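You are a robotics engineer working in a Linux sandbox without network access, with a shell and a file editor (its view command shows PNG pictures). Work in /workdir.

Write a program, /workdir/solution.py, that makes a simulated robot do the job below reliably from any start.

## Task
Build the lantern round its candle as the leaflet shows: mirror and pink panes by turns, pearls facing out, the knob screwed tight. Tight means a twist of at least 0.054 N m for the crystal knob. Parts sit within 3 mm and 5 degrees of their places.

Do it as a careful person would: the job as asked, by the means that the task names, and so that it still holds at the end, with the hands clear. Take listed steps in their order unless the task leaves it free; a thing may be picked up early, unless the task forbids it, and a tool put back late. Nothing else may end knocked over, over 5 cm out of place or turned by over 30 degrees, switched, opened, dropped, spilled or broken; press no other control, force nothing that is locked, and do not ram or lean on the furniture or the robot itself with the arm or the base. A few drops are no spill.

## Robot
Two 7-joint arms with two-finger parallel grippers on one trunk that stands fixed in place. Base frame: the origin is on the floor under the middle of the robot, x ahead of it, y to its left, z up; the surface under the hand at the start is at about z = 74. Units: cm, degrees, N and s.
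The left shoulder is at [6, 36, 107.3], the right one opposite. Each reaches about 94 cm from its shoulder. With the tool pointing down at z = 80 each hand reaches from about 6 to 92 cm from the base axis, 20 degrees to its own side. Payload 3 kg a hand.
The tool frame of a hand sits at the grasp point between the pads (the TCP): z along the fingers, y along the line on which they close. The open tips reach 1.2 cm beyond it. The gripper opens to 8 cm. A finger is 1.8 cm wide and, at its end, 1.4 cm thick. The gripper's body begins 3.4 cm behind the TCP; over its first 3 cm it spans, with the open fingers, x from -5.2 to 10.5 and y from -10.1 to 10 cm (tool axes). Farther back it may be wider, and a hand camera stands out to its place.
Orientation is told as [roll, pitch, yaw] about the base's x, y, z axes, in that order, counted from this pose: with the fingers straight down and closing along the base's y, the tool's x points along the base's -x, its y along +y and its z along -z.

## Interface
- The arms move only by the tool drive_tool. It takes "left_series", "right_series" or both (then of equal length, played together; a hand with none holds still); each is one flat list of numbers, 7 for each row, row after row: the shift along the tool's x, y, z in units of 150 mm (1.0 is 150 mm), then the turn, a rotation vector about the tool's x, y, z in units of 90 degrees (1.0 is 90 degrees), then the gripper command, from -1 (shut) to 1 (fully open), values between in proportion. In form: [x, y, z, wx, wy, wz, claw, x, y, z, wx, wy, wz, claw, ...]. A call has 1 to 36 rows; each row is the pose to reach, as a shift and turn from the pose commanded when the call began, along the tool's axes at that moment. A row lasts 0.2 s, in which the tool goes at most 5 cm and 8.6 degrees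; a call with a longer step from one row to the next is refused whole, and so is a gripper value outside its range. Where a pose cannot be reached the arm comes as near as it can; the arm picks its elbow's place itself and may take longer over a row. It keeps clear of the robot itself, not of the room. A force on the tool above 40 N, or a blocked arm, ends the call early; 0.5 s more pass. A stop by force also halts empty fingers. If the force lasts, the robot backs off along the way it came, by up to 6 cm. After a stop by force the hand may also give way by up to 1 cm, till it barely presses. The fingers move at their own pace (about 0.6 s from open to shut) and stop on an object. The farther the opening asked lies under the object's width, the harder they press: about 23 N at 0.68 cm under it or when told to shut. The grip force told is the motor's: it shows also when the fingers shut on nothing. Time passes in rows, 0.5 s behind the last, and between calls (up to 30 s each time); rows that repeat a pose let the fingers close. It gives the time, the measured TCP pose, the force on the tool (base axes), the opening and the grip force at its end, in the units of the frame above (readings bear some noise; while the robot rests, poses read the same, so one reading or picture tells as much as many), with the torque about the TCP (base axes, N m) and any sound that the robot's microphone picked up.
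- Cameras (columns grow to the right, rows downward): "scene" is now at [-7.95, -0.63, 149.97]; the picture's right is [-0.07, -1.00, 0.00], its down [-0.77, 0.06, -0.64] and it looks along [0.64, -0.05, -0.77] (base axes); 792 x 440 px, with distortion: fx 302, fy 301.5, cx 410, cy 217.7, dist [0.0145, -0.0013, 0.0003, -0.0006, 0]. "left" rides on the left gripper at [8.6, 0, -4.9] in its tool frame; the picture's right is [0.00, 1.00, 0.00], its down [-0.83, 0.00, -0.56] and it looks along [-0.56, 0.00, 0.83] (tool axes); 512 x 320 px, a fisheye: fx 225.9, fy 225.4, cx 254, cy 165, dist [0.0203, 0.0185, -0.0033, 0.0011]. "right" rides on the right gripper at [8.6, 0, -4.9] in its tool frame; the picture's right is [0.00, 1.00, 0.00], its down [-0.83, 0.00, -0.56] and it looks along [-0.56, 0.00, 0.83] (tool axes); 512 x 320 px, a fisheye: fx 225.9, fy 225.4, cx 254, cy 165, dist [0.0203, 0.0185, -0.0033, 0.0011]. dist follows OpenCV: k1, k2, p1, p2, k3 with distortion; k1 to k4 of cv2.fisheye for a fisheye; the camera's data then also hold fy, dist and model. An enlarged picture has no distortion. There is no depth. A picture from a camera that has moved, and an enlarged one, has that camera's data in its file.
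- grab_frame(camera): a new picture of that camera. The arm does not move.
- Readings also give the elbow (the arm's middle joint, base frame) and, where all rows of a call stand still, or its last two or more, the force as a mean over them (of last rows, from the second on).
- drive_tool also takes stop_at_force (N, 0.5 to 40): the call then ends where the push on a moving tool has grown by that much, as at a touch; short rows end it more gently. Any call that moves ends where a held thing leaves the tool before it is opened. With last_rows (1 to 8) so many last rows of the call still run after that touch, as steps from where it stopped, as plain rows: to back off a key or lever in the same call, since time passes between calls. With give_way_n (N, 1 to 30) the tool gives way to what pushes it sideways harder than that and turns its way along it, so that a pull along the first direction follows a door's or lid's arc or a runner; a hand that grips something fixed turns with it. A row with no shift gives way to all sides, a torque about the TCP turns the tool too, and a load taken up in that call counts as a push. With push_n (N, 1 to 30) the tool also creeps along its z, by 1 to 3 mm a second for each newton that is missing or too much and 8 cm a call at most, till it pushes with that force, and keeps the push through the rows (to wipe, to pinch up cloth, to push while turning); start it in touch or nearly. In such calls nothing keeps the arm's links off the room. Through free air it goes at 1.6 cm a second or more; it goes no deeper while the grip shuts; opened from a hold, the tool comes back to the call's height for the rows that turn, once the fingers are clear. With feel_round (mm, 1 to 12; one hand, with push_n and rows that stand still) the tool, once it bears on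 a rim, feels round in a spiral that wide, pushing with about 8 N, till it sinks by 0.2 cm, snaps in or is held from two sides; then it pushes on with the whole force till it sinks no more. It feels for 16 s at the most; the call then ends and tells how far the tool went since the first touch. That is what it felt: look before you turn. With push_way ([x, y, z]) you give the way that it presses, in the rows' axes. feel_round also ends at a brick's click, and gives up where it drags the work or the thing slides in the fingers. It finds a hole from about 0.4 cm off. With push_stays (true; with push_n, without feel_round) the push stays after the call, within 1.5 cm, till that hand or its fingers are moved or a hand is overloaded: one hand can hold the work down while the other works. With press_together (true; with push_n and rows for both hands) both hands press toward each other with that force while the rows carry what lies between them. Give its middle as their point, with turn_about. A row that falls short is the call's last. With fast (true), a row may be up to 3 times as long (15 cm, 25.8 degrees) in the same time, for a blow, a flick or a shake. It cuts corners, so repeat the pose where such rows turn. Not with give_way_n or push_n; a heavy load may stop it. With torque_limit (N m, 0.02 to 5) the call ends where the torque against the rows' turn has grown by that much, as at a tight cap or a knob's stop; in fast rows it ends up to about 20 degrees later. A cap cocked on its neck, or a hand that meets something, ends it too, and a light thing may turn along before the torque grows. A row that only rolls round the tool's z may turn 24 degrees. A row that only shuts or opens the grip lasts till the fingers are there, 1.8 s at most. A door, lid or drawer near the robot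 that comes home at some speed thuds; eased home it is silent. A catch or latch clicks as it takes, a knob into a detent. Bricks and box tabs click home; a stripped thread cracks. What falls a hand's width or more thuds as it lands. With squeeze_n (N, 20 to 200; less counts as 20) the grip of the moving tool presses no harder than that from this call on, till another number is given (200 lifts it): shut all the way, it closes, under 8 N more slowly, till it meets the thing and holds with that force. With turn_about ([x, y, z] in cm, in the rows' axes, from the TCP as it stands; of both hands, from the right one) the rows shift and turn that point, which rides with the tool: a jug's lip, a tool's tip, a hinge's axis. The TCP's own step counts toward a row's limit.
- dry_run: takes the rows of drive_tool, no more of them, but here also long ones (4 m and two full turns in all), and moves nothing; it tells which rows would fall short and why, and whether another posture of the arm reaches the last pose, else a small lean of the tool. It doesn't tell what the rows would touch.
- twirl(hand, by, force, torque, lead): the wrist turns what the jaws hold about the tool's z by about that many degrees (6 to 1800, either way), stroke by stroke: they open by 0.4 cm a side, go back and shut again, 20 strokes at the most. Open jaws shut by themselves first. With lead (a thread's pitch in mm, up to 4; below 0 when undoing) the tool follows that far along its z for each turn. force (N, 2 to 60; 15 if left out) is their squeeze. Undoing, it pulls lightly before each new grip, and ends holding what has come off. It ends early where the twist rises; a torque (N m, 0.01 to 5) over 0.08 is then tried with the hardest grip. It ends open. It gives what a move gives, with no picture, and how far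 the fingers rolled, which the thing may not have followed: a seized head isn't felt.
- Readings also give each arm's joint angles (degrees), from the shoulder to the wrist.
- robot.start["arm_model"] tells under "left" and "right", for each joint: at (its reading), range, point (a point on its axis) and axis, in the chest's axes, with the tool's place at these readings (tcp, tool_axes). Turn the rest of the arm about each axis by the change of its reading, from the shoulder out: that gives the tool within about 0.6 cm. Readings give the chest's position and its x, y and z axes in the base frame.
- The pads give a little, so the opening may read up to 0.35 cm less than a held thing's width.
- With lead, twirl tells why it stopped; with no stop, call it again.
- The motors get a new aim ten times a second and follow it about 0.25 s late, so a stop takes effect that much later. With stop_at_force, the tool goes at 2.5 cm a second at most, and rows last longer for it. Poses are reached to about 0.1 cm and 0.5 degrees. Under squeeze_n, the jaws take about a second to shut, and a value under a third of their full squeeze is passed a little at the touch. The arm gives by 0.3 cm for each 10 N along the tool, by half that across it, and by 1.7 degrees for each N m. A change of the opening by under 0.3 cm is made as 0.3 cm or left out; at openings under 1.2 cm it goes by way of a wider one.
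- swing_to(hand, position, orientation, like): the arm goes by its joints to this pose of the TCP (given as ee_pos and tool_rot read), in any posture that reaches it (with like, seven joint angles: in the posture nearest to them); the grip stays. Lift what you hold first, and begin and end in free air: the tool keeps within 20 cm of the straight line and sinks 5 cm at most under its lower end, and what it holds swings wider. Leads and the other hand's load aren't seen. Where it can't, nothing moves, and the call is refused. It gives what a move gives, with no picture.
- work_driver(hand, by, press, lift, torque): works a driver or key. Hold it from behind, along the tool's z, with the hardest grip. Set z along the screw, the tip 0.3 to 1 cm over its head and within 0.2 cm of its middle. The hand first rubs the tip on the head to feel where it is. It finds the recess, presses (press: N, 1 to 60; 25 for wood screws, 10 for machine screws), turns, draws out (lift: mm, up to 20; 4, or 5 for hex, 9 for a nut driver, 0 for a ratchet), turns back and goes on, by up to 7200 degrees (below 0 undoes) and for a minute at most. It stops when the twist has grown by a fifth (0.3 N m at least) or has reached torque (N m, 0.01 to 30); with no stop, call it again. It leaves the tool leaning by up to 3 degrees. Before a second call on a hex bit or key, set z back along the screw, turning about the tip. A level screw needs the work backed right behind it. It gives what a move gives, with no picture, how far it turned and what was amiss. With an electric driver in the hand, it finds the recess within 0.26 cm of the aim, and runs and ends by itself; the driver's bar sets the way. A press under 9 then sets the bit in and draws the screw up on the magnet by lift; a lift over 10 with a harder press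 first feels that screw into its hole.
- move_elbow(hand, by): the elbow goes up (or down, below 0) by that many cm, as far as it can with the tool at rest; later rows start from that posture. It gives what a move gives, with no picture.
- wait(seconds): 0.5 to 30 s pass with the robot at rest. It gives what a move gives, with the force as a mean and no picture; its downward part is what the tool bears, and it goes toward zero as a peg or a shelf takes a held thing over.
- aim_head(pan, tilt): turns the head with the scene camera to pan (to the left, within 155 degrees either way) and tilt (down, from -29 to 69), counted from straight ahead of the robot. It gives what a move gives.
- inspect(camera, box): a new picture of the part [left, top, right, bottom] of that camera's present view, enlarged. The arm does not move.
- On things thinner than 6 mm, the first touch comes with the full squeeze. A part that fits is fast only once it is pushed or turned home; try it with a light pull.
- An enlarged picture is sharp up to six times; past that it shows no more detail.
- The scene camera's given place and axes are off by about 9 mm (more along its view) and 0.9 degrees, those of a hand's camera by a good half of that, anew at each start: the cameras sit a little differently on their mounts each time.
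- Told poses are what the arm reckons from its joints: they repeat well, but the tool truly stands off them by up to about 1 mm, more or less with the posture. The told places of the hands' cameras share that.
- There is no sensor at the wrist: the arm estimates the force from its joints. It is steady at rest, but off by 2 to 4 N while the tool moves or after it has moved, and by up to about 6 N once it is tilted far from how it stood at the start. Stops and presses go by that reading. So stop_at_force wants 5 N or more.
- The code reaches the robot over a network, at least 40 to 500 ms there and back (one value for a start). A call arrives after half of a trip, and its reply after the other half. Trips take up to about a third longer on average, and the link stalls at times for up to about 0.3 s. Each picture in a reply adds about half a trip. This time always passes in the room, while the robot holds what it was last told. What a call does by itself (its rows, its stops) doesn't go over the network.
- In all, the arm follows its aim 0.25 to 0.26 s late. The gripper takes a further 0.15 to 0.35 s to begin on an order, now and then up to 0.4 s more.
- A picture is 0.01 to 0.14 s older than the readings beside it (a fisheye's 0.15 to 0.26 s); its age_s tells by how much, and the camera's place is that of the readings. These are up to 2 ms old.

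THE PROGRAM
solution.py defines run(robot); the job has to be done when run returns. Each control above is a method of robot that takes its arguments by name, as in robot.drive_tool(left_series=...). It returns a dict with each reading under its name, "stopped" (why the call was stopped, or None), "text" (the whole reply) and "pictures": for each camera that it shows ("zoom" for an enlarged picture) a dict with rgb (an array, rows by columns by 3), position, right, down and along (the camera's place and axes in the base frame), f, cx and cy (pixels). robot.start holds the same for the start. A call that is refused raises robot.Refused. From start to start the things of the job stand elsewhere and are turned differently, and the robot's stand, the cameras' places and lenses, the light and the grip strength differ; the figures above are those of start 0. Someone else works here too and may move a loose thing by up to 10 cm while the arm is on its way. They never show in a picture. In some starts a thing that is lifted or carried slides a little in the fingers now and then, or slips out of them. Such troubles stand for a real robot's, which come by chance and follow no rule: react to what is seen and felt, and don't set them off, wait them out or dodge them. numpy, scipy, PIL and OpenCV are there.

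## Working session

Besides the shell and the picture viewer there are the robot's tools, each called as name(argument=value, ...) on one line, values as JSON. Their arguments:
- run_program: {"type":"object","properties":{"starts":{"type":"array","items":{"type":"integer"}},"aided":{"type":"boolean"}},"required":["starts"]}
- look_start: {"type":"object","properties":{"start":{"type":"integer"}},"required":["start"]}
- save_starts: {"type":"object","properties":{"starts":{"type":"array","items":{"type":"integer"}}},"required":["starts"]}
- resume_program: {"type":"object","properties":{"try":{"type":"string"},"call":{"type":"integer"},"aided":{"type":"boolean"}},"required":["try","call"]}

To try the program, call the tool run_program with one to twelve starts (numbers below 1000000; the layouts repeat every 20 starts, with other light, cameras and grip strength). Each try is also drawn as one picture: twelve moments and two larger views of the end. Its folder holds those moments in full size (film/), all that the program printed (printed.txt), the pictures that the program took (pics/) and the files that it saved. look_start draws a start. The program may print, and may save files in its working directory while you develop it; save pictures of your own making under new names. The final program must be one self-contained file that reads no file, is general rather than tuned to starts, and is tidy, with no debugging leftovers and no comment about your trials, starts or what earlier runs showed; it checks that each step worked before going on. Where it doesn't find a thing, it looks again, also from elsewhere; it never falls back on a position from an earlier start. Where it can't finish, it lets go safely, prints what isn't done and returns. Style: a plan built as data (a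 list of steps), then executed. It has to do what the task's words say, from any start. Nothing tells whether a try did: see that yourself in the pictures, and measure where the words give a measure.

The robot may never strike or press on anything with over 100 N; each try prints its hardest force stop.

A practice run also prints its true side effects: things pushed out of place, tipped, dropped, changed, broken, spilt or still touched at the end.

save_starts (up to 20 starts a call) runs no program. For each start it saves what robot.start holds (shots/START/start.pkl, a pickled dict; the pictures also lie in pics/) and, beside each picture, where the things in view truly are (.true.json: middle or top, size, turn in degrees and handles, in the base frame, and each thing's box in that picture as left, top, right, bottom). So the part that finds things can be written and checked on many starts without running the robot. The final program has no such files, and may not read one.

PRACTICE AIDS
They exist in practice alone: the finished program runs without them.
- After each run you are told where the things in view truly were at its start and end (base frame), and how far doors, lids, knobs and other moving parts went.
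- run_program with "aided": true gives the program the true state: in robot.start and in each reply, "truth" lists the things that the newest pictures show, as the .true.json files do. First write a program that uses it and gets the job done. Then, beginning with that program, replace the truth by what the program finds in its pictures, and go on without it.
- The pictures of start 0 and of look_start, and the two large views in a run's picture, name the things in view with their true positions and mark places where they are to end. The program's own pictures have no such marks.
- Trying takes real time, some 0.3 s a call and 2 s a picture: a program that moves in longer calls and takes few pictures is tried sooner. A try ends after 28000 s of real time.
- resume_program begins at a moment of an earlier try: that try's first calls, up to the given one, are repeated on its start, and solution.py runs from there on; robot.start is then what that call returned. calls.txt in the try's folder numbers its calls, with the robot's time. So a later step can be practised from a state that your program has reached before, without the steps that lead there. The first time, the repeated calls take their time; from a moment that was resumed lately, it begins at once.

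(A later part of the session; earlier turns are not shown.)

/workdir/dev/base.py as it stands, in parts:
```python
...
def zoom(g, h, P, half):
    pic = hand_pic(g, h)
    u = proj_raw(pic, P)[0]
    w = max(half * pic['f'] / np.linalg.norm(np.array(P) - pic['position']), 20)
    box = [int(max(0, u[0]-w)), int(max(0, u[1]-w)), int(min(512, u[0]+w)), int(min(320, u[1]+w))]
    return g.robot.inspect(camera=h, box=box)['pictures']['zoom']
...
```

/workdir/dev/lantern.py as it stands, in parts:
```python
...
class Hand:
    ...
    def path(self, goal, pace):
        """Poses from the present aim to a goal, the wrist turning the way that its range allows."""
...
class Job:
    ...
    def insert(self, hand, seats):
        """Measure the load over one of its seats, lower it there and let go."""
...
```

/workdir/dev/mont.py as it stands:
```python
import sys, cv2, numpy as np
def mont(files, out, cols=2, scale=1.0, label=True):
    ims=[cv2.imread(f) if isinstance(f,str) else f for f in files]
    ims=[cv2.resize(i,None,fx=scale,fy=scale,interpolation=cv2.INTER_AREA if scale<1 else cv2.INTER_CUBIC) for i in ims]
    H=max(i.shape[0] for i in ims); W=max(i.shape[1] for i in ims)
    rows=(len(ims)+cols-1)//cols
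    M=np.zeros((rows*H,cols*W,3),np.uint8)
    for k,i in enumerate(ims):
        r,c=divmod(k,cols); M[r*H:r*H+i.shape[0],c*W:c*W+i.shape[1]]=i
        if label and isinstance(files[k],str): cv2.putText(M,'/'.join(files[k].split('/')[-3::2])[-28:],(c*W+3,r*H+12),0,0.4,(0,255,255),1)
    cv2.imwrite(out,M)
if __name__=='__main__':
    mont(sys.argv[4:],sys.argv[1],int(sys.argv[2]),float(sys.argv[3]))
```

```bash
cd /workdir; cat src/3_vision.py
```

```text
# ------------------------------------------------------------------ vision

BINS = 12               # edge directions that the search tells apart
RIM_OVER_WOOD, RIM_OVER_BORDER = 1.05, 1.5      # a mirror's rim is so much brighter than stand and border
PEARL_EVIDENCE = 0.15   # the least search score of pearls that are there
WORK_X, WORK_Y = (24, 84), (-62, 56)        # the part of the table that the hands can work on


def camera_pose(picture):
    axes = np.array([picture["right"], picture["down"], picture["along"]]).T
    pose = shift(*picture["position"])
    pose[:3, :3] = Rotation.from_matrix(axes).as_matrix()
    return pose


class Camera:
    """A camera's lens, and how it truly sits compared with what is told."""

    def __init__(self, name, picture):
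        self.name, self.lens, self.error = name, picture, np.eye(4)
        self.doubt = 1.5        # of the places that it sees, till its error has been measured

    def box(self, told, points):
        """The part of the plain picture that shows these points."""
        lens, k = self.lens, self.lens["dist"]
        x, y, z = carry(np.linalg.inv(told @ self.error), points).T
        off = np.hypot(x, y) + 1e-9
        if lens["model"] == "fisheye":
            angle = np.arctan2(off, z)
            scale = angle * np.polyval([k[3], k[2], k[1], k[0], 1], angle ** 2) / off
        else:
            scale = np.polyval([k[1], k[0], 1], (off / z) ** 2) / z
        pixels = np.c_[lens["cx"] + lens["f"] * x * scale, lens["cy"] + lens["fy"] * y * scale]
        size = np.array(lens["rgb"].shape[1::-1])
        low = np.clip(pixels.min(0), 0, size - 24)
        return [int(edge) for edge in (*low, *np.clip(pixels.max(0), low + 24, size))]


class View:
    """An enlarged picture, with the solids that stood in the way when it was taken."""

    def __init__(self, picture, camera, screens=()):
        self.camera, self.told, self.screens = camera, camera_pose(picture), list(screens)
        self.focal, self.centre = picture["f"], np.array([picture["cx"], picture["cy"]])
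        self.rgb = picture["rgb"]
        self.size = np.array(self.rgb.shape[1::-1])
        self.image = cv2.GaussianBlur(16 * np.sqrt(self.rgb.astype(np.float32) + 8), (0, 0), 0.8)
        dx, dy = (cv2.Sobel(self.image, cv2.CV_32F, *order) / 8 for order in ((1, 0), (0, 1)))
        best = (dx * dx + dy * dy).argmax(2)[..., None]
        dx, dy = (np.take_along_axis(slope, best, 2)[..., 0] for slope in (dx, dy))
        self.steepness, self.angle = np.hypot(dx, dy), np.arctan2(dy, dx)
        self.grain = 2.5 * np.median(self.steepness) + 0.3      # slopes below this may be mere noise
        self.maps, self.fresh = {}, np.ones(self.angle.shape, np.uint8)

    @property
    def pose(self):
        return self.told @ self.camera.error

    def pixels(self, points):
        """Where points given in the camera's own frame show."""
        return self.centre + self.focal * points[..., :2] / np.maximum(points[..., 2:], 0.1)

    def scale(self, place):
        """Pixels to a centimetre at a place."""
        return self.focal / np.linalg.norm(place - place_of(self.pose))

    def colours(self, points):
        at = self.pixels(carry(np.linalg.inv(self.pose), points)).astype(np.float32)
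        return cv2.remap(self.rgb, at[None, :, 0], at[None, :, 1], cv2.INTER_LINEAR)[0]

    def outline(self, shape, pose, screens=()):
        """A part's visible samples, their places in the camera's frame and their picture normals."""
        eye, seen = place_of(self.pose), between(self.pose, pose)
        rows = shape.edges(carry(np.linalg.inv(pose), eye))
        rows = rows[~hidden(carry(pose, rows[:, :3]), eye, [*self.screens, *screens])]
        points = carry(seen, rows[:, :3])
        along = unit(self.pixels(carry(seen, rows[:, :3] + 0.01 * rows[:, 3:6])) - self.pixels(points))
        return rows, points, np.c_[-along[:, 1], along[:, 0]]

    def blot_out(self, parts):
        """Leave out from now on the edges of parts that are known, and all that shows of the frame."""
        for part in with_riders(parts):
            _, points, normals = self.outline(part.shape, part.pose)
            size = 0.3 * self.scale(part.place)
            for middle, along in zip(self.pixels(points), size * normals[:, ::-1] * (-1, 1)):
                cv2.line(self.fresh, (middle - along).astype(int), (middle + along).astype(int), 0, max(2, int(size)))
            if part.kind == "frame":
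                corners = self.pixels(carry(np.linalg.inv(self.pose), part.hull())).astype(np.int32)
                cv2.fillConvexPoly(self.fresh, cv2.convexHull(corners), 0)
        return self

    def edge_maps(self, spread):
        """For each direction, the evidence of an edge within so many pixels, less the clutter there."""
        if not self.maps:
            strength = self.fresh * np.clip((self.steepness - self.grain) / (self.steepness + 2 * self.grain), 0, 1)
            self.maps[0] = [strength * np.cos(self.angle - b * np.pi / BINS) ** 16 for b in range(BINS)]
        if spread not in self.maps:
            disc = cv2.getStructuringElement(cv2.MORPH_ELLIPSE, (2 * spread + 1,) * 2)
            maps = np.array([cv2.dilate(layer, disc) for layer in self.maps[0]])
            maps[:, [0, -1]] = maps[:, :, [0, -1]] = 0
            self.maps[spread] = maps - 0.6 * maps.mean(0)
        return self.maps[spread]

    def nearest_edges(self, pixels, normals, contrast, reach):
        """How far along its normal each sample finds an edge, and that edge's strength."""
        steps = np.arange(-reach - 1, reach + 1.01, 0.5)
        profile = 0
        for aside in (-1.5, 0, 1.5):
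            start = pixels + aside * np.c_[-normals[:, 1], normals[:, 0]]
            at = (start[:, None] + steps[:, None] * normals[:, None]).astype(np.float32)
            profile += cv2.remap(self.image, at[..., 0], at[..., 1], cv2.INTER_LINEAR,
                                 borderMode=cv2.BORDER_REPLICATE) / 3
        slope, steps = profile[:, 2:] - profile[:, :-2], steps[2:-2]
        size = np.sqrt((slope ** 2).mean(2)) * (contrast[:, None] * slope.mean(2) >= 0)
        before, here, after = size[:, :-2], size[:, 1:-1], size[:, 2:]
        merit = (here >= before) * (here > after) * np.sqrt(here) * np.exp(-(steps / reach) ** 2)
        pick = np.arange(len(pixels)), merit.argmax(1)
        fine = 0.25 * (before - after)[pick] / np.minimum((before - 2 * here + after)[pick], -1e-6)
        return steps[pick[1]] + fine, here[pick] * (merit[pick] > 0)


def search(views, shape, poses, offsets, cell, screens=(), samples=160):
    """Try each pose moved by each offset; returns (score, pose) of each pose's best offset, best first."""
    found = []
    for pose in poses:
        scores = np.zeros(len(offsets))
        for view in views:
            _, points, normals = view.outline(shape, pose, screens)
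            if len(points) < 12:
                continue
            some = np.unique(np.linspace(0, len(points) - 1, samples).astype(int))
            maps = view.edge_maps(max(1, round(0.6 * cell * view.scale(place_of(pose)))))
            bins = np.round(np.arctan2(*normals[some].T[::-1]) / np.pi * BINS).astype(np.int32) % BINS
            moves = (offsets @ view.pose[:3, :3]).astype(np.float32)
            x, y, z = (moves[:, None, k] + points[some, k].astype(np.float32) for k in range(3))
            zoom = np.float32(view.focal) / np.maximum(z, 0.1)
            column, row = (np.clip(side * zoom + np.float32(middle + 0.5), 0, size - 1).astype(np.int32)
                           for side, middle, size in zip((x, y), view.centre, view.size))
            scores += maps.take((bins * view.size[1] + row) * view.size[0] + column).mean(1) / len(views)
        found.append((scores.max(), shift(*offsets[scores.argmax()]) @ pose))
    return sorted(found, key=lambda item: -item[0])


def edge_terms(view, part, screens, reach):
    """Rows of miss, weight, tolerance and hit limit (pixels), then slopes by the part's and the camera's pose."""
    rows, points, normals = view.outline(part.shape, part.pose, screens)
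    pixels = view.pixels(points)
    inside = ((pixels > 4) & (pixels < view.size - 5)).all(1)
    inside[inside] = view.fresh[tuple(pixels[inside].round().astype(int).T[::-1])]
    rows, points, normals, pixels = rows[inside], points[inside], normals[inside], pixels[inside]
    if not len(rows):
        return np.zeros((0, 16))
    scale = view.scale(part.place)
    reach = max(2, round(max(reach, 1.5 * part.shape.blur) * scale))
    offset, strength = view.nearest_edges(pixels, normals, rows[:, 6], reach)
    pull = np.c_[normals, -(normals * points[:, :2]).sum(1) / points[:, 2]] * view.focal / points[:, 2:]
    push = pull @ between(view.pose, part.axes)[:3, :3]
    arms = carry(between(part.axes, part.pose), rows[:, :3])
    limits = np.tile([reach / 4, max(1.0, part.shape.blur * scale)], (len(rows), 1))
    return np.c_[-offset, np.minimum(strength / 6, 1) * (strength > 0.6 * view.grain), limits,
                 push, np.radians(np.cross(arms, push)), -pull, np.radians(np.cross(pull, points))]


def fit(views, parts, screens=(), reach=0.2, camera=None, camera_doubt=(0,) * 6):
    """Pull the parts' poses (and one camera's error) onto the pictures' edges, each within its doubt."""
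    parts = [replace(part) for part in parts]
    doubt = np.concatenate([*(part.doubt for part in parts), camera_doubt]).astype(float)
    free, total = doubt > 0, np.zeros(len(doubt))
    stiffness = (3 / doubt[free]) ** 2
    for width in np.r_[np.geomspace(reach, 0.06, 5), 0.05, 0.05] if free.any() else [0.06]:
        others = [part.cargo() + parts[:index] + parts[index + 1:] for index, part in enumerate(parts)]
        blocks = []
        for (index, part), view in product(enumerate(parts), views):
            terms = edge_terms(view, part, [*screens, *solids_of(others[index])], width)
            slopes = np.zeros((len(terms), len(doubt)))
            slopes[:, 6 * index:6 * index + 6] = terms[:, 4:10]
            slopes[:, -6:] = terms[:, 10:] * (view.camera is camera)
            blocks.append(np.c_[np.full(len(terms), index), terms[:, :4], slopes[:, free]])
        rows = np.vstack(blocks)
        (owner, misses, weights, tolerance, limit), slopes = rows[:, :5].T, rows[:, 5:]
        step = np.zeros(len(doubt))
        for _ in range(6):
            left = misses + slopes @ step[free]
            trust = weights / (tolerance ** 2 + left ** 2)
            step[free] = -np.linalg.solve(slopes.T @ (slopes * trust[:, None]) + np.diag(stiffness),
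                                          slopes.T @ (trust * misses) + stiffness * total[free])
        total += step
        for index, part in enumerate(parts):
            part.pose = part.nudged(step[6 * index:6 * index + 6]).pose
            hits = ((np.abs(left) < limit) & (weights > 0))[owner == index]
            part.share, part.count = hits.sum() / max(12, len(hits)), len(hits)
        if camera:
            camera.error = camera.error @ nudge(step[-6:])
    return parts


def home_in(views, part, screens=()):
    """Search the part's doubt from coarse to fine, then fit it."""
    shape, doubt = part.shape, np.add(part.doubt, max(view.camera.doubt for view in views))
    cell = max(0.1, doubt[:3].max() / 8, np.radians(doubt[3:].max()) * shape.size / 4)
    offsets, turned = np.zeros(3), np.zeros(3)
    reach, covers = doubt[:3], [*screens, *solids_of(part.cargo())]
    while True:
        for _ in range(2):
            steps = np.degrees(cell / shape.size) * np.vstack([np.zeros(3), *(k * np.eye(3) for k in (1, -1, 2, -2))])
            turns = [step for step in turned + steps if (np.abs(step) <= doubt[3:] + 1e-6).all()]
            tried = offsets + grid(reach, cell)
            tried = tried[(np.abs(tried) <= doubt[:3] + cell / 2).all(1)]
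            poses = [part.nudged((0, 0, 0, *step)).pose for step in turns]
            best = search(views, shape, poses, tried @ part.axes[:3, :3].T, cell, covers)[0][1]
            offsets, turned = np.split(six_of(between(part.axes, best @ between(part.pose, part.axes))), 2)
            reach = np.full(3, 3 * cell)
        if cell <= 0.1:
            return fit(views, [replace(part, pose=best, doubt=doubt)], screens, 0.15)[0]
        cell = max(0.1, cell / 2)
        reach = np.full(3, 4 * cell)


def fit_pair(views, anchor, part):
    """Fit two parts to one hand's pictures of each and the other hand's picture of both.

    The arms' reckonings differ a little, so the other hand's camera is first moved till it sees
    the anchor where the first one does.
    """
    anchor, seen = (home_in(some, anchor, part.solids()) for some in (views[:-1], views[-1:]))
    camera = views[-1].camera = copy(views[-1].camera)
    camera.error = between(views[-1].told, anchor.pose @ between(seen.pose, views[-1].pose))
    part = home_in(views[1:], part, anchor.solids())
    return fit(views, [anchor, part], reach=0.1, camera=camera, camera_doubt=np.repeat((0.05, 0.1), 3))


def identify(views, kind, place, screens=()):
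    """The pose of a part that rests near a place on the table, in whichever way fits the pictures best."""
    shape = SHAPES[kind]
    poses = [shift(*place) @ rest for rest in shape.rests]
    found = search(views, shape, poses, grid((2, 2, 0), 0.25), 0.25)
    parts = [home_in(views, Part(kind, pose).loosened(0.6), screens) for _, pose in found[:3]]
    return max(parts, key=lambda part: search(views, shape, [part.pose], np.zeros((1, 3)), 0.1)[0][0])


def pearliness(view, pose):
    """How well a picture shows the pearls of a pane at about this pose."""
    return search([view], SHAPES["pearls"], [pose], grid((0.1, 0.1, 0.1), 0.1), 0.1)[0][0]


def either_face(views, pane):
    """A pane as it is or turned about, whichever way the pictures show its pearls; the last one shows a face."""
    front, back = sorted((pane.pose, pane.pose @ turn(z=180)), key=lambda pose: between(pose, views[-1].pose)[1, 3])
    if pane.kind == "mirror pane":      # from behind it shows none
        facing = pearliness(views[-1], front) > PEARL_EVIDENCE / 2
    else:
        facing = sum(pearliness(view, front) - pearliness(view, back) for view in views) > 0
    return replace(pane, pose=front if facing else back)


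def shines(views, stand, pose):
    """Whether the bright top rim of a mirror pane shows at this pose."""
    def brightness(view, y, z):
        return view.colours(carry(pose, np.linspace((-2, y, z), (2, y, z), 15))).min(1) + 1.0

    wood = carry(stand.pose, np.linspace((0, -8, STAND_TOP), (0, 8, STAND_TOP), 17))
    over_wood, over_border = [], []
    for view in views:
        face = np.sign(between(pose, view.pose)[1, 3]) * PANE_THICKNESS / 2
        rim = brightness(view, 0, PANE_HEIGHT / 2)
        over_wood.append(rim / np.median(view.colours(wood).mean(1)))
        over_border.append(np.median(rim / brightness(view, face, PANE_HEIGHT / 2 - 0.32)))
    return np.median(over_wood) > RIM_OVER_WOOD and max(over_border) > RIM_OVER_BORDER


def read_slot(views, stand, slot):
    """The pane in a slot of the stand, with its pose in the stand's frame; None if the slot is empty."""
    def standing(lean, yaw=0):
        return stand.pose @ shift(*slot, STAND_FLOOR) @ turn(x=lean) @ shift(z=PANE_HEIGHT / 2) @ turn(z=yaw)

    def evidence_at(pose):
        return pearliness(min(views, key=lambda view: between(pose, view.pose)[1, 3]), pose)

    leans = [lean for lean in (0, SLOT_LEAN, -SLOT_LEAN) if shines(views, stand, standing(lean))]
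    evidence, yaw = max((evidence_at(standing(leans[0] if leans else 0, yaw)), yaw) for yaw in (0, 180))
    if leans or evidence > PEARL_EVIDENCE:
        return Part("mirror pane" if leans else "pink pane", between(stand.pose, standing(0, yaw)))
    return None


def measure_camera(views, frames, level, level_doubt):
    """From the poses at which one camera's pictures show the frame: the camera's error, the frame's
    pose, and how far the pictures disagree on it (in multiples of what the arm's reckoning explains)."""
    seen = [between(view.pose, frame.pose) for view, frame in zip(views, frames)]
    start = shift(*frames[0].place[:2], level) @ turn(z=heading(frames[0].pose[:, 0]))

    def standing(guess):
        return start @ shift(*guess[6:9]) @ turn(z=guess[9])

    def misses(guess):
        poses = [view.told @ nudge(guess[:6]) @ pose for view, pose in zip(views, seen)]
        offsets = [six_of(between(standing(guess), pose)) / (0.05, 0.05, 0.05, 0.2, 0.2, 0.1) for pose in poses]
        return np.r_[np.ravel(offsets), guess[:6], guess[8] / level_doubt]

    best = least_squares(misses, np.zeros(10), loss="soft_l1")
    return nudge(best.x[:6]), standing(best.x), np.abs(best.fun[:-7]).max()


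def scan(views, kind, middle, reach):
    """The likeliest poses (with scores) of a part that rests on the table within reach of a place."""
    shape, level = SHAPES[kind], middle[2]
    low, high = np.clip([middle[:2] - reach, middle[:2] + reach], *np.transpose([WORK_X, WORK_Y]))
    counts = np.ceil((high - low + 0.1) / (views[0].pose[2, 3] - level) * 4)
    tile, cell = (high - low) / counts, np.clip(shape.radius / 6, 0.25, 0.5)
    found = []
    for index in product(*map(np.arange, counts)):
        poses = [shift(*low + tile * np.add(index, 0.5), level) @ rest for rest in shape.rests]
        found += search(views, shape, poses, grid((*tile / 2, 0), cell), cell, samples=120)[:2]
    return found


def likeliest(found, count=3):
    """The best poses among some (score, pose) pairs that lie well apart."""
    kept = []
    for _, pose in sorted(found, key=lambda item: -item[0]):
        if all(apart(pose, other)[0] > 2 for other in kept):
            kept.append(pose)
    return kept[:count]
```

```bash
cd /workdir; cat src/2_shapes.py; ls runs/026_start126 runs/026_start126/pics | head -40
```

```text
# ------------------------------------------------------------------ the parts

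TABLE = 74.0            # about; the hand cameras measure it
MAT = 1.0               # thickness of the mat under candle, roof and knob
MAT_SPOTS = [(x, y, MAT) for x, y in ((4, 7.5), (4, 2), (-4, -2), (-4, -7.5))]      # clear of its edges and its peg
PLATE, FLOOR = 1.0, 1.2     # rim of the frame's base plate, and the level that candle and panes stand on
POST_TOP = 10.0
GROOVE = 4.8            # from the frame's axis to the middle of a pane
CANDLE_RADIUS, CANDLE_HEIGHT, FLAME_HEIGHT = 2.25, 7.15, 1.55
PANE_WIDTH, PANE_HEIGHT, PANE_THICKNESS = 4.6, 10.6, 0.32
PEARL_HEIGHTS = (-1.8, 0, 1.8)      # over the pane's middle
STAND_TOP, STAND_FLOOR = 2.6, 0.6
STAND_SLOTS = [(x, y) for y in (-6, 0, 6) for x in (-4, 4)]
SLOT_LEAN = 2.2         # how far a pane can lean in its slot
EAVE = 2.8              # the roof's frame lies at its eaves, this far over its foot
ROOF_LEVEL = 12.0       # of the eaves, on the lantern
BOSS_WIDTH, BOSS_FOOT, BOSS_TOP, STUD_TOP = 2.8, 2.2, 4.0, 4.9
BALL_RADIUS, COLLAR_RADIUS, KNOB_FOOT = 1.37, 0.88, 2.35    # the knob's frame lies in its ball
KNOB_LEAN = 80.0        # of a knob that lies on its side
# Boxes in the tool frame (from and to in x, y and z), a little larger than what they stand for.
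PALM = [(-2.2, 2.2, -10.3, 10.3, -10.5, -3.3), (-5.4, 0, -1.8, 1.8, -8.2, -4.1)]
HAND_BODY = [*PALM, (0, 10.6, -1.5, 1.5, -10, -4.4), (-8, 5, -8, 8, -30, -10.5)]      # with camera and wrist


def circle(radius, z, count):
    angles = np.linspace(0, 2 * np.pi, count, endpoint=False)
    points = np.c_[radius * np.cos(angles), radius * np.sin(angles), np.full(count, float(z))]
    return points, np.c_[-np.sin(angles), np.cos(angles), np.zeros(count)]


def drum(radius, *heights):
    return np.vstack([circle(radius, z, 8)[0] for z in heights])


def hexagon(apothem, z):
    return circle(apothem / np.cos(np.pi / 6), z, 6)[0]


def rectangle(x, y, width, depth, z):
    return np.array([(x + a * width / 2, y + b * depth / 2, z) for a, b in ((-1, -1), (1, -1), (1, 1), (-1, 1))])


class Shape:
    """A part's edges in its own frame, and the convex solids that hide some of them.

    An edge sample is a row of point, direction and contrast. Contrast is 1 where the picture
    gets brighter across the edge, -1 where it gets darker and 0 where that is not known.
    """

    def __init__(self, radius, low, high, rests=(), slack=(0, 0, 0), blur=0.035):
        self.radius, self.low, self.high, self.size = radius, low, high, max(radius, -low, high)
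        self.rests = rests          # the ways in which it may stand or lie on the table
        self.slack = slack          # how far its height, tilt and yaw may be from the nearest of those
        self.blur = blur            # how far its true edges may be from the samples
        self.thin = False           # it is known by its outline alone, which tells nothing from the side
        self.samples, self.filling = np.zeros((0, 7)), np.zeros((0, 3))
        self.solids, self.cylinders, self.balls = [], [], []

    @cached_property
    def skin(self):
        """The points that a hand has to keep clear of."""
        return np.r_[self.samples[:, :3], self.filling]

    @staticmethod
    def rows(points, directions, contrast=0):
        return np.c_[points, np.broadcast_to(directions, points.shape), np.full(len(points), contrast)]

    def line(self, start, end, count, contrast=0):
        start, end = np.array(start, float), np.array(end, float)
        points = start + (0.05 + 0.9 * (np.arange(count)[:, None] + 0.5) / count) * (end - start)
        self.samples = np.r_[self.samples, self.rows(points, unit(end - start), contrast)]

    def loop(self, corners, spacing):
        for start, end in zip(corners, np.roll(corners, -1, 0)):
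            self.line(start, end, max(1, round(np.linalg.norm(end - start) / spacing)))

    def ring(self, radius, z, count, pose=np.eye(4)):
        points, directions = circle(radius, z, count)
        self.samples = np.r_[self.samples, self.rows(carry(pose, points), directions @ pose[:3, :3].T)]

    def edges(self, eye):
        """The samples that an eye at this place sees, the outlines of round forms included."""
        if self.thin and abs(unit(eye)[1]) < 0.15:
            return self.samples[:0]
        rows = [self.samples]
        for radius, low, high, count in self.cylinders:
            spread = np.degrees(np.arccos(min(1, radius / (np.hypot(*eye[:2]) + 1e-9))))
            for side in (spread, -spread):
                foot = radius * toward(heading(eye) + side)
                rows.append(self.rows(foot + np.linspace(low, high, count)[:, None] * Z, Z))
        for centre, radius, count, cut in self.balls:
            sight = unit(eye - centre)
            across = unit(np.cross(sight, X if abs(sight[0]) < 0.9 else Y))
            axes = np.array([across, np.cross(sight, across), sight])
            ahead = radius ** 2 / np.linalg.norm(eye - centre)
            points, directions = circle(np.sqrt(radius ** 2 - ahead ** 2), ahead, count)
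            outline = self.rows(centre + points @ axes, directions @ axes)
            rows.append(outline[outline[:, :3] @ cut[:3] < cut[3]])
        rows = np.vstack(rows)
        return rows[~hidden(rows[:, :3], eye, self.solids)]


def frame_shape():
    """Six posts on a plate; each post is an inner and an outer lip with a groove between."""
    shape = Shape(6.9, 0, POST_TOP, [turn(z=yaw) for yaw in range(0, 60, 6)], (0.1, 0, 5))
    inner, outer, gap = 4.3, 5.305, 1.9
    for side in range(6):
        def at(out, along, z, side=side):
            return carry(turn(z=30 + 60 * side), (out, along, z))
        for way in (1, -1):
            for out, count, contrast in ((inner, 3, 1), (4.43, 3, -1), (5.17, 5, 1), (outer, 5, -1)):
                shape.line(at(out, way * gap, POST_TOP), at(out, way * out * TAN30, POST_TOP), count, contrast * way)
            for out, top, count in ((inner, 9.8, 8), (outer, 9.8, 8), (4.615, 9.1, 4), (4.99, 9.1, 4)):
                shape.line(at(out, way * gap, PLATE + 0.3), at(out, way * gap, top), count)
            shape.line(at(outer, way * gap, PLATE), at(outer, way * outer * TAN30, PLATE), 2)
            corners = ((inner, gap), (outer, gap), (outer, outer * TAN30), (inner, inner * TAN30))
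            shape.solids.append(prism([at(out, way * along, 0) for out, along in corners], PLATE, POST_TOP))
        shape.line(at(outer, outer * TAN30, PLATE + 0.3), at(outer, outer * TAN30, 9.8), 8)
    shape.loop(hexagon(6.0, PLATE), 0.6)
    shape.ring(2.64, 1.55, 24)
    return shape


def stand_shape():
    shape = Shape(12.0, 0, STAND_TOP, [turn(z=yaw) for yaw in range(0, 180, 4)], (0.1, 0, 4))
    shape.loop(rectangle(0, 0, 16, 18, STAND_TOP), 0.5)
    for x, y in STAND_SLOTS:
        shape.loop(rectangle(x, y, 4.72, 0.4, STAND_TOP), 0.8)
    shape.solids.append(block(-8, 8, -9, 9, 0, STAND_TOP))
    shape.filling = fill(-8, 8, -9, 9, STAND_TOP - 1, STAND_TOP)
    return shape


def mat_shape():
    shape = Shape(14.7, 0, MAT, [turn(z=yaw) for yaw in range(0, 180, 4)], (0.1, 0, 4), 0.1)
    for z in (0, MAT):
        shape.loop(rectangle(0, 0, 17, 24, z), 0.6)
    shape.solids.append(block(-8.5, 8.5, -12, 12, 0, MAT))
    return shape


def candle_shape(fallen=False):
    """The candle's frame lies in the middle of its wax."""
    half = CANDLE_HEIGHT / 2
    lying = [shift(z=CANDLE_RADIUS) @ turn(z=yaw) @ turn(x=-90) for yaw in range(0, 360, 10)]
    rests = [shift(z=level) @ rest for level in (MAT, 0) for rest in (lying if fallen else [shift(z=half)])]
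    shape = Shape(CANDLE_RADIUS, -half, half + FLAME_HEIGHT, rests, (0.5, 8, 8) if fallen else (0.3, 0, 0), 0.07)
    shape.ring(CANDLE_RADIUS, half - 0.03, 48)
    shape.ring(CANDLE_RADIUS - 0.01, -half, 48)
    shape.cylinders.append((CANDLE_RADIUS + 0.01, 0.3 - half, half - 0.3, 20))
    if fallen:      # the flame tells the ends apart
        shape.cylinders.append((0.42, half + 0.35, half + 0.85, 8))
    shape.solids.append(prism(circle(CANDLE_RADIUS, 0, 16)[0], -half, half))
    return shape


def pane_shape(outline=True, mirror=False):
    """The pane's frame lies in its middle, x along its width; the pearls are on its -y face."""
    half_x, half_y, half_z = PANE_WIDTH / 2, PANE_THICKNESS / 2, PANE_HEIGHT / 2
    shape, upright = Shape(half_x, -half_z, half_z), turn(x=90)
    for y in (-half_y, half_y):
        if outline:
            shape.loop(carry(upright, rectangle(0, 0, PANE_WIDTH, PANE_HEIGHT, -y)), 0.4)
        if mirror:
            shape.loop(carry(upright, rectangle(0, 0, PANE_WIDTH - 1.2, PANE_HEIGHT - 1.2, -y)), 0.8)
    for z in PEARL_HEIGHTS:
        shape.ring(0.49, half_y, 16, shift(z=z) @ upright)
        shape.balls.append((np.array([0, -0.06, z]), 0.5, 28, np.array([0, 1, 0, -half_y - 0.03])))
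        shape.solids.append(np.r_[np.c_[STAR, 0.43 + STAR @ (0, -0.06, z)], [[0, 1, 0, -half_y + 0.03]]])
    if mirror:
        shape.solids.append(block(-half_x, half_x, -half_y, half_y, -half_z, half_z))
    return shape


def fallen_pane_shape(mirror=False):
    """A pane with either face up, flat or aslant, its lower end on the table or on the stand."""
    ways = [(0, 90), (0, 72), (0, 48), (STAND_TOP, 90), (STAND_TOP, 37), (STAND_TOP, 18)]
    rests = [shift(z=level + PANE_THICKNESS / 2 + PANE_HEIGHT / 2 * np.cos(np.radians(tilt)))
             @ turn(z=yaw) @ turn(x=-tilt) for level, tilt in ways for yaw in range(0, 180 if tilt == 90 else 360, 8)]
    shape, upright = Shape(PANE_WIDTH / 2, -PANE_HEIGHT / 2, PANE_HEIGHT / 2, rests, (0.8, 12, 5), 0.05), turn(x=90)
    for less in (0, 1.2) if mirror else (0,):
        shape.loop(carry(upright, rectangle(0, 0, PANE_WIDTH - less, PANE_HEIGHT - less, PANE_THICKNESS / 2)), 0.4)
    for z in () if mirror else PEARL_HEIGHTS:
        shape.ring(0.49, 0, 20, shift(z=z) @ upright)
    shape.thin = True
    return shape


def roof_shape():
    rests = [shift(z=EAVE + 0.6 * MAT) @ turn(z=yaw) for yaw in range(0, 60, 6)]
    shape = Shape(6.9, -EAVE, STUD_TOP, rests, (0.8, 11, 5))
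    eaves, foot, top = hexagon(5.91, 0), hexagon(BOSS_WIDTH / 2, BOSS_FOOT), hexagon(BOSS_WIDTH / 2, BOSS_TOP)
    shape.loop(eaves, 0.45)
    shape.loop(foot, 0.45)
    shape.loop(top, 0.25)
    for eave, low, high in zip(eaves, foot, top):
        shape.line(eave, low, 8)
        shape.line(low, high, 4)
        shape.line(eave, eave - 2.0 * Z, 4)
    shape.cylinders.append((0.295, BOSS_TOP + 0.1, STUD_TOP - 0.3, 4))
    slopes = unit(np.cross(np.roll(eaves, -1, 0) - eaves, foot - eaves))
    body = np.r_[prism(eaves, -2.2, BOSS_FOOT), np.c_[slopes, (slopes * eaves).sum(1)]]
    shape.solids += [body, prism(top, BOSS_FOOT, BOSS_TOP)]
    return shape


def knob_shape():
    standing = [shift(z=KNOB_FOOT), shift(z=1.3) @ turn(y=180)]
    lying = [shift(z=1.3) @ turn(z=yaw) @ turn(y=KNOB_LEAN) for yaw in range(0, 360, 15)]
    rests = [shift(z=height) @ rest for height in (MAT, 0) for rest in standing + lying]
    shape = Shape(1.6, -KNOB_FOOT, BALL_RADIUS, rests, (0.25, 0, 12), blur=0.07)
    shape.balls.append((np.zeros(3), BALL_RADIUS, 48, np.array([0, 0, -1, 1.05])))
    shape.cylinders.append((COLLAR_RADIUS, 0.1 - KNOB_FOOT, -1.3, 10))
    shape.ring(COLLAR_RADIUS - 0.01, -KNOB_FOOT, 36)
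    shape.solids += [prism(circle(COLLAR_RADIUS, 0, 16)[0], -KNOB_FOOT, -1.0),
                     np.c_[STAR, np.full(len(STAR), 0.88 * BALL_RADIUS)]]
    return shape


def finger_boxes(opening):
    pieces = [(1.0, -0.05, 1.55, -0.8, 1.3), (1.1, 0.8, 2.3, -2.0, -0.5), (1.2, 1.3, 2.9, -3.4, -1.5)]
    return [(-x, x, *sorted(way * (opening / 2 + y) for y in (inner, outer)), low, high)
            for x, inner, outer, low, high in pieces for way in (1, -1)]


SHAPES = {
    "frame": frame_shape(), "stand": stand_shape(), "mat": mat_shape(), "candle": candle_shape(),
    "roof": roof_shape(), "knob": knob_shape(), "mirror pane": pane_shape(mirror=True), "pink pane": pane_shape(),
    "pearls": pane_shape(outline=False), "fallen candle": candle_shape(fallen=True),
    "fallen mirror pane": fallen_pane_shape(mirror=True), "fallen pink pane": fallen_pane_shape(),
}


def forms_of(name):
    """The kinds as which a thing may be found on the table."""
    return [kind for kind, shape in SHAPES.items() if kind.endswith(name) and shape.rests]


@dataclass(eq=False)
class Part:
    """A part, its pose and how well the pictures bear that pose out."""
    kind: str
    pose: np.ndarray
    doubt: tuple = (0,) * 6     # of the pose, along and about the part's level axes
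    riders: tuple = ()          # the parts that sit in or on it, with poses in its own frame
    share: float = 0.0          # of its visible edge samples, those that lie on an edge in the pictures
    count: int = 0              # visible edge samples

    @property
    def shape(self):
        return SHAPES[self.kind]

    @property
    def name(self):
        return self.kind.replace("fallen ", "")

    @property
    def place(self):
        return place_of(self.pose)

    @property
    def axes(self):
        """A level frame at the part, turned as the part is."""
        return shift(*self.place) @ turn(z=heading(self.pose[:, 0]))

    def carried(self, pose):
        return replace(self, pose=pose @ self.pose)

    def nudged(self, six):
        return self.carried(self.axes @ nudge(six) @ np.linalg.inv(self.axes))

    def cargo(self):
        return [rider.carried(self.pose) for rider in self.riders]

    def solids(self):
        return carry_solids(self.pose, self.shape.solids) + solids_of(self.cargo())

    def hull(self, margin=0.0):
        """Points on a drum round the part."""
        shape, up = self.shape, min(margin, 2)
        return carry(self.pose, drum(shape.radius + margin, shape.low - up, shape.high + up))

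    def skin(self):
        return carry(self.pose, self.shape.skin)

    def loosened(self, aside, slack=None):
        """The part with the doubt of one that may have slid so far over the table."""
        up, tilt, yaw = self.shape.slack if slack is None else slack
        return replace(self, doubt=(aside, aside, up, tilt, tilt, yaw))


def solids_of(parts):
    return [solid for part in parts for solid in part.solids()]


def with_riders(parts):
    return [each for part in parts for each in (part, *part.cargo())]


runs/026_start126:
calls.txt
film
film.png
log.pkl
out.txt
pics
printed.txt
solution.py
trace.pkl

runs/026_start126/pics:
000_left.json
000_left.png
000_right.json
000_right.png
000_scene.json
000_scene.png
005_scene.json
005_scene.png
006_zoom.json
006_zoom.png
007_zoom.json
007_zoom.png
008_zoom.json
008_zoom.png
013_zoom.json
013_zoom.png
017_zoom.json
017_zoom.png
022_zoom.json
022_zoom.png
027_zoom.json
027_zoom.png
030_zoom.json
030_zoom.png
035_zoom.json
035_zoom.png
040_zoom.json
040_zoom.png
```

```bash
cd /workdir; ls runs/026_start126/pics | grep png | awk -F_ '$1>=355 && $1<=465' | tr '\n' ' '; cat dev/tools.py | head -80; python3 - <<'E'
import sys; sys.path.insert(0,'dev')
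from tools import *
from PIL import Image
import glob
fs=sorted(glob.glob('runs/026_start126/pics/*zoom.png'))
fs=[f for f in fs if 355<=int(f.split('/')[-1][:3])<=463]
import numpy as np
ims=[np.array(Image.open(f).convert('RGB')) for f in fs]
print(fs)
mont(ims,'/workdir/m.png',4,0.5)
E
```

```text
358_zoom.png 362_zoom.png 366_zoom.png 376_zoom.png 378_zoom.png 380_zoom.png 389_zoom.png 391_zoom.png 393_zoom.png 398_zoom.png 401_zoom.png 404_zoom.png 407_zoom.png 410_zoom.png 413_zoom.png 417_zoom.png 420_zoom.png 424_zoom.png 431_zoom.png 434_zoom.png 439_zoom.png 442_zoom.png 445_zoom.png 448_zoom.png 452_scene.png 453_zoom.png 454_zoom.png 455_zoom.png 459_zoom.png 462_zoom.png 465_zoom.png import sys,pickle,glob,time; sys.path.insert(0,'/workdir/dev')
import numpy as np, cv2
from lantern import *
from mont import mont
np.set_printoptions(precision=2,suppress=True,linewidth=170)
def load(run):
    d=glob.glob(f'/workdir/runs/{run}*')[0]
    start,log=pickle.load(open(d+'/log.pkl','rb'))
    for n,kw,r in log:
        for p in r['pictures'].values(): p['rgb']=cv2.imdecode(p['rgb'],1)
    return start,log
def overlay(view,items,s=1.0,text=''):
    im=cv2.resize(view.rgb[...,::-1],None,fx=s,fy=s,interpolation=cv2.INTER_CUBIC if s>=1 else cv2.INTER_AREA)
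    for k,(shape,pose) in enumerate(items):
        for a in view.pixels(view.outline(shape,pose)[1]):
            if np.abs(a).max()<5000: cv2.circle(im,(int(((a[0]+.5)*s-.5)*16),int(((a[1]+.5)*s-.5)*16)),13,[(0,0,255),(0,255,0),(255,0,0),(255,0,255)][k%4],-1,cv2.LINE_AA,4)
    cv2.putText(im,text,(3,13),0,.45,(0,255,255),1)
    return im
def tpose(truth,name):
    o=[o for o in truth if name in o['name']][0]; return o

class Trace:
    def __init__(s,run):
        s.dir=glob.glob(f'/workdir/runs/{run}*')[0]
        s.start,s.log=pickle.load(open(s.dir+'/log.pkl','rb')); s.items=pickle.load(open(s.dir+'/trace.pkl','rb'))
    def pic(s,n):
        p=dict(s.log[n-1][2]['pictures']['zoom']); p['rgb']=cv2.imdecode(p['rgb'],1); return p
    def make(s,o,cams=None):
        cams={} if cams is None else cams
        if isinstance(o,dict) and o.get('t')=='View':
            if o['name'] not in cams:
                c=cams[o['name']]=Camera(o['name'],s.start['pictures'][o['name']]); c.error=o['error'].copy(); c.doubt=o['doubt']
            v=View(s.pic(o['n']),cams[o['name']],o['screens']); v.n=o['n']; return v
        if isinstance(o,dict) and o.get('t')=='Camera':
            c=cams[o['name']]=Camera(o['name'],s.start['pictures'][o['name']]); c.error=o['error'].copy(); return c
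        if isinstance(o,dict) and o.get('t')=='Part': return Part(o['kind'],o['pose'].copy(),o['doubt'],s.make(o['riders']),o['share'],o['count'])
        if isinstance(o,(list,tuple)): return type(o)(s.make(x,cams) for x in o)
        return o
    def calls(s,name): return [n for f,n,a,r in s.items if f==name]
    def get(s,name,n):
        f,n,a,r=[i for i in s.items if i[0]==name and i[1]==n][0]; return s.make(a),s.make(r)
    def truth(s,n):
        for k in range(n,0,-1):
            if s.log[k-1][2].get('truth'): return s.log[k-1][2]['truth']
_src=open('/workdir/dev/trace.py').read(); exec(_src[_src.index('_NAMES ='):_src.index('def _say')])
def say(p,truth):
    e=_err(p,truth); return f'{p.kind} {p.share:.2f}/{p.count}'+(f' err {e[0][0]:.2f} {e[0][1]:.2f} {e[0][2]:.2f} yaw {e[1]:.1f} tilt {e[2]:.1f}/{e[3]}' if e else '')
err=_err
['runs/026_start126/pics/358_zoom.png', 'runs/026_start126/pics/362_zoom.png', 'runs/026_start126/pics/366_zoom.png', 'runs/026_start126/pics/376_zoom.png', 'runs/026_start126/pics/378_zoom.png', 'runs/026_start126/pics/380_zoom.png', 'runs/026_start126/pics/389_zoom.png', 'runs/026_start126/pics/391_zoom.png', 'runs/026_start126/pics/393_zoom.png', 'runs/026_start126/pics/398_zoom.png', 'runs/026_start126/pics/401_zoom.png', 'runs/026_start126/pics/404_zoom.png', 'runs/026_start126/pics/407_zoom.png', 'runs/026_start126/pics/410_zoom.png', 'runs/026_start126/pics/413_zoom.png', 'runs/026_start126/pics/417_zoom.png', 'runs/026_start126/pics/420_zoom.png', 'runs/026_start126/pics/424_zoom.png', 'runs/026_start126/pics/431_zoom.png', 'runs/026_start126/pics/434_zoom.png', 'runs/026_start126/pics/439_zoom.png', 'runs/026_start126/pics/442_zoom.png', 'runs/026_start126/pics/445_zoom.png', 'runs/026_start126/pics/448_zoom.png', 'runs/026_start126/pics/453_zoom.png',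 'runs/026_start126/pics/454_zoom.png', 'runs/026_start126/pics/455_zoom.png', 'runs/026_start126/pics/459_zoom.png', 'runs/026_start126/pics/462_zoom.png']
```

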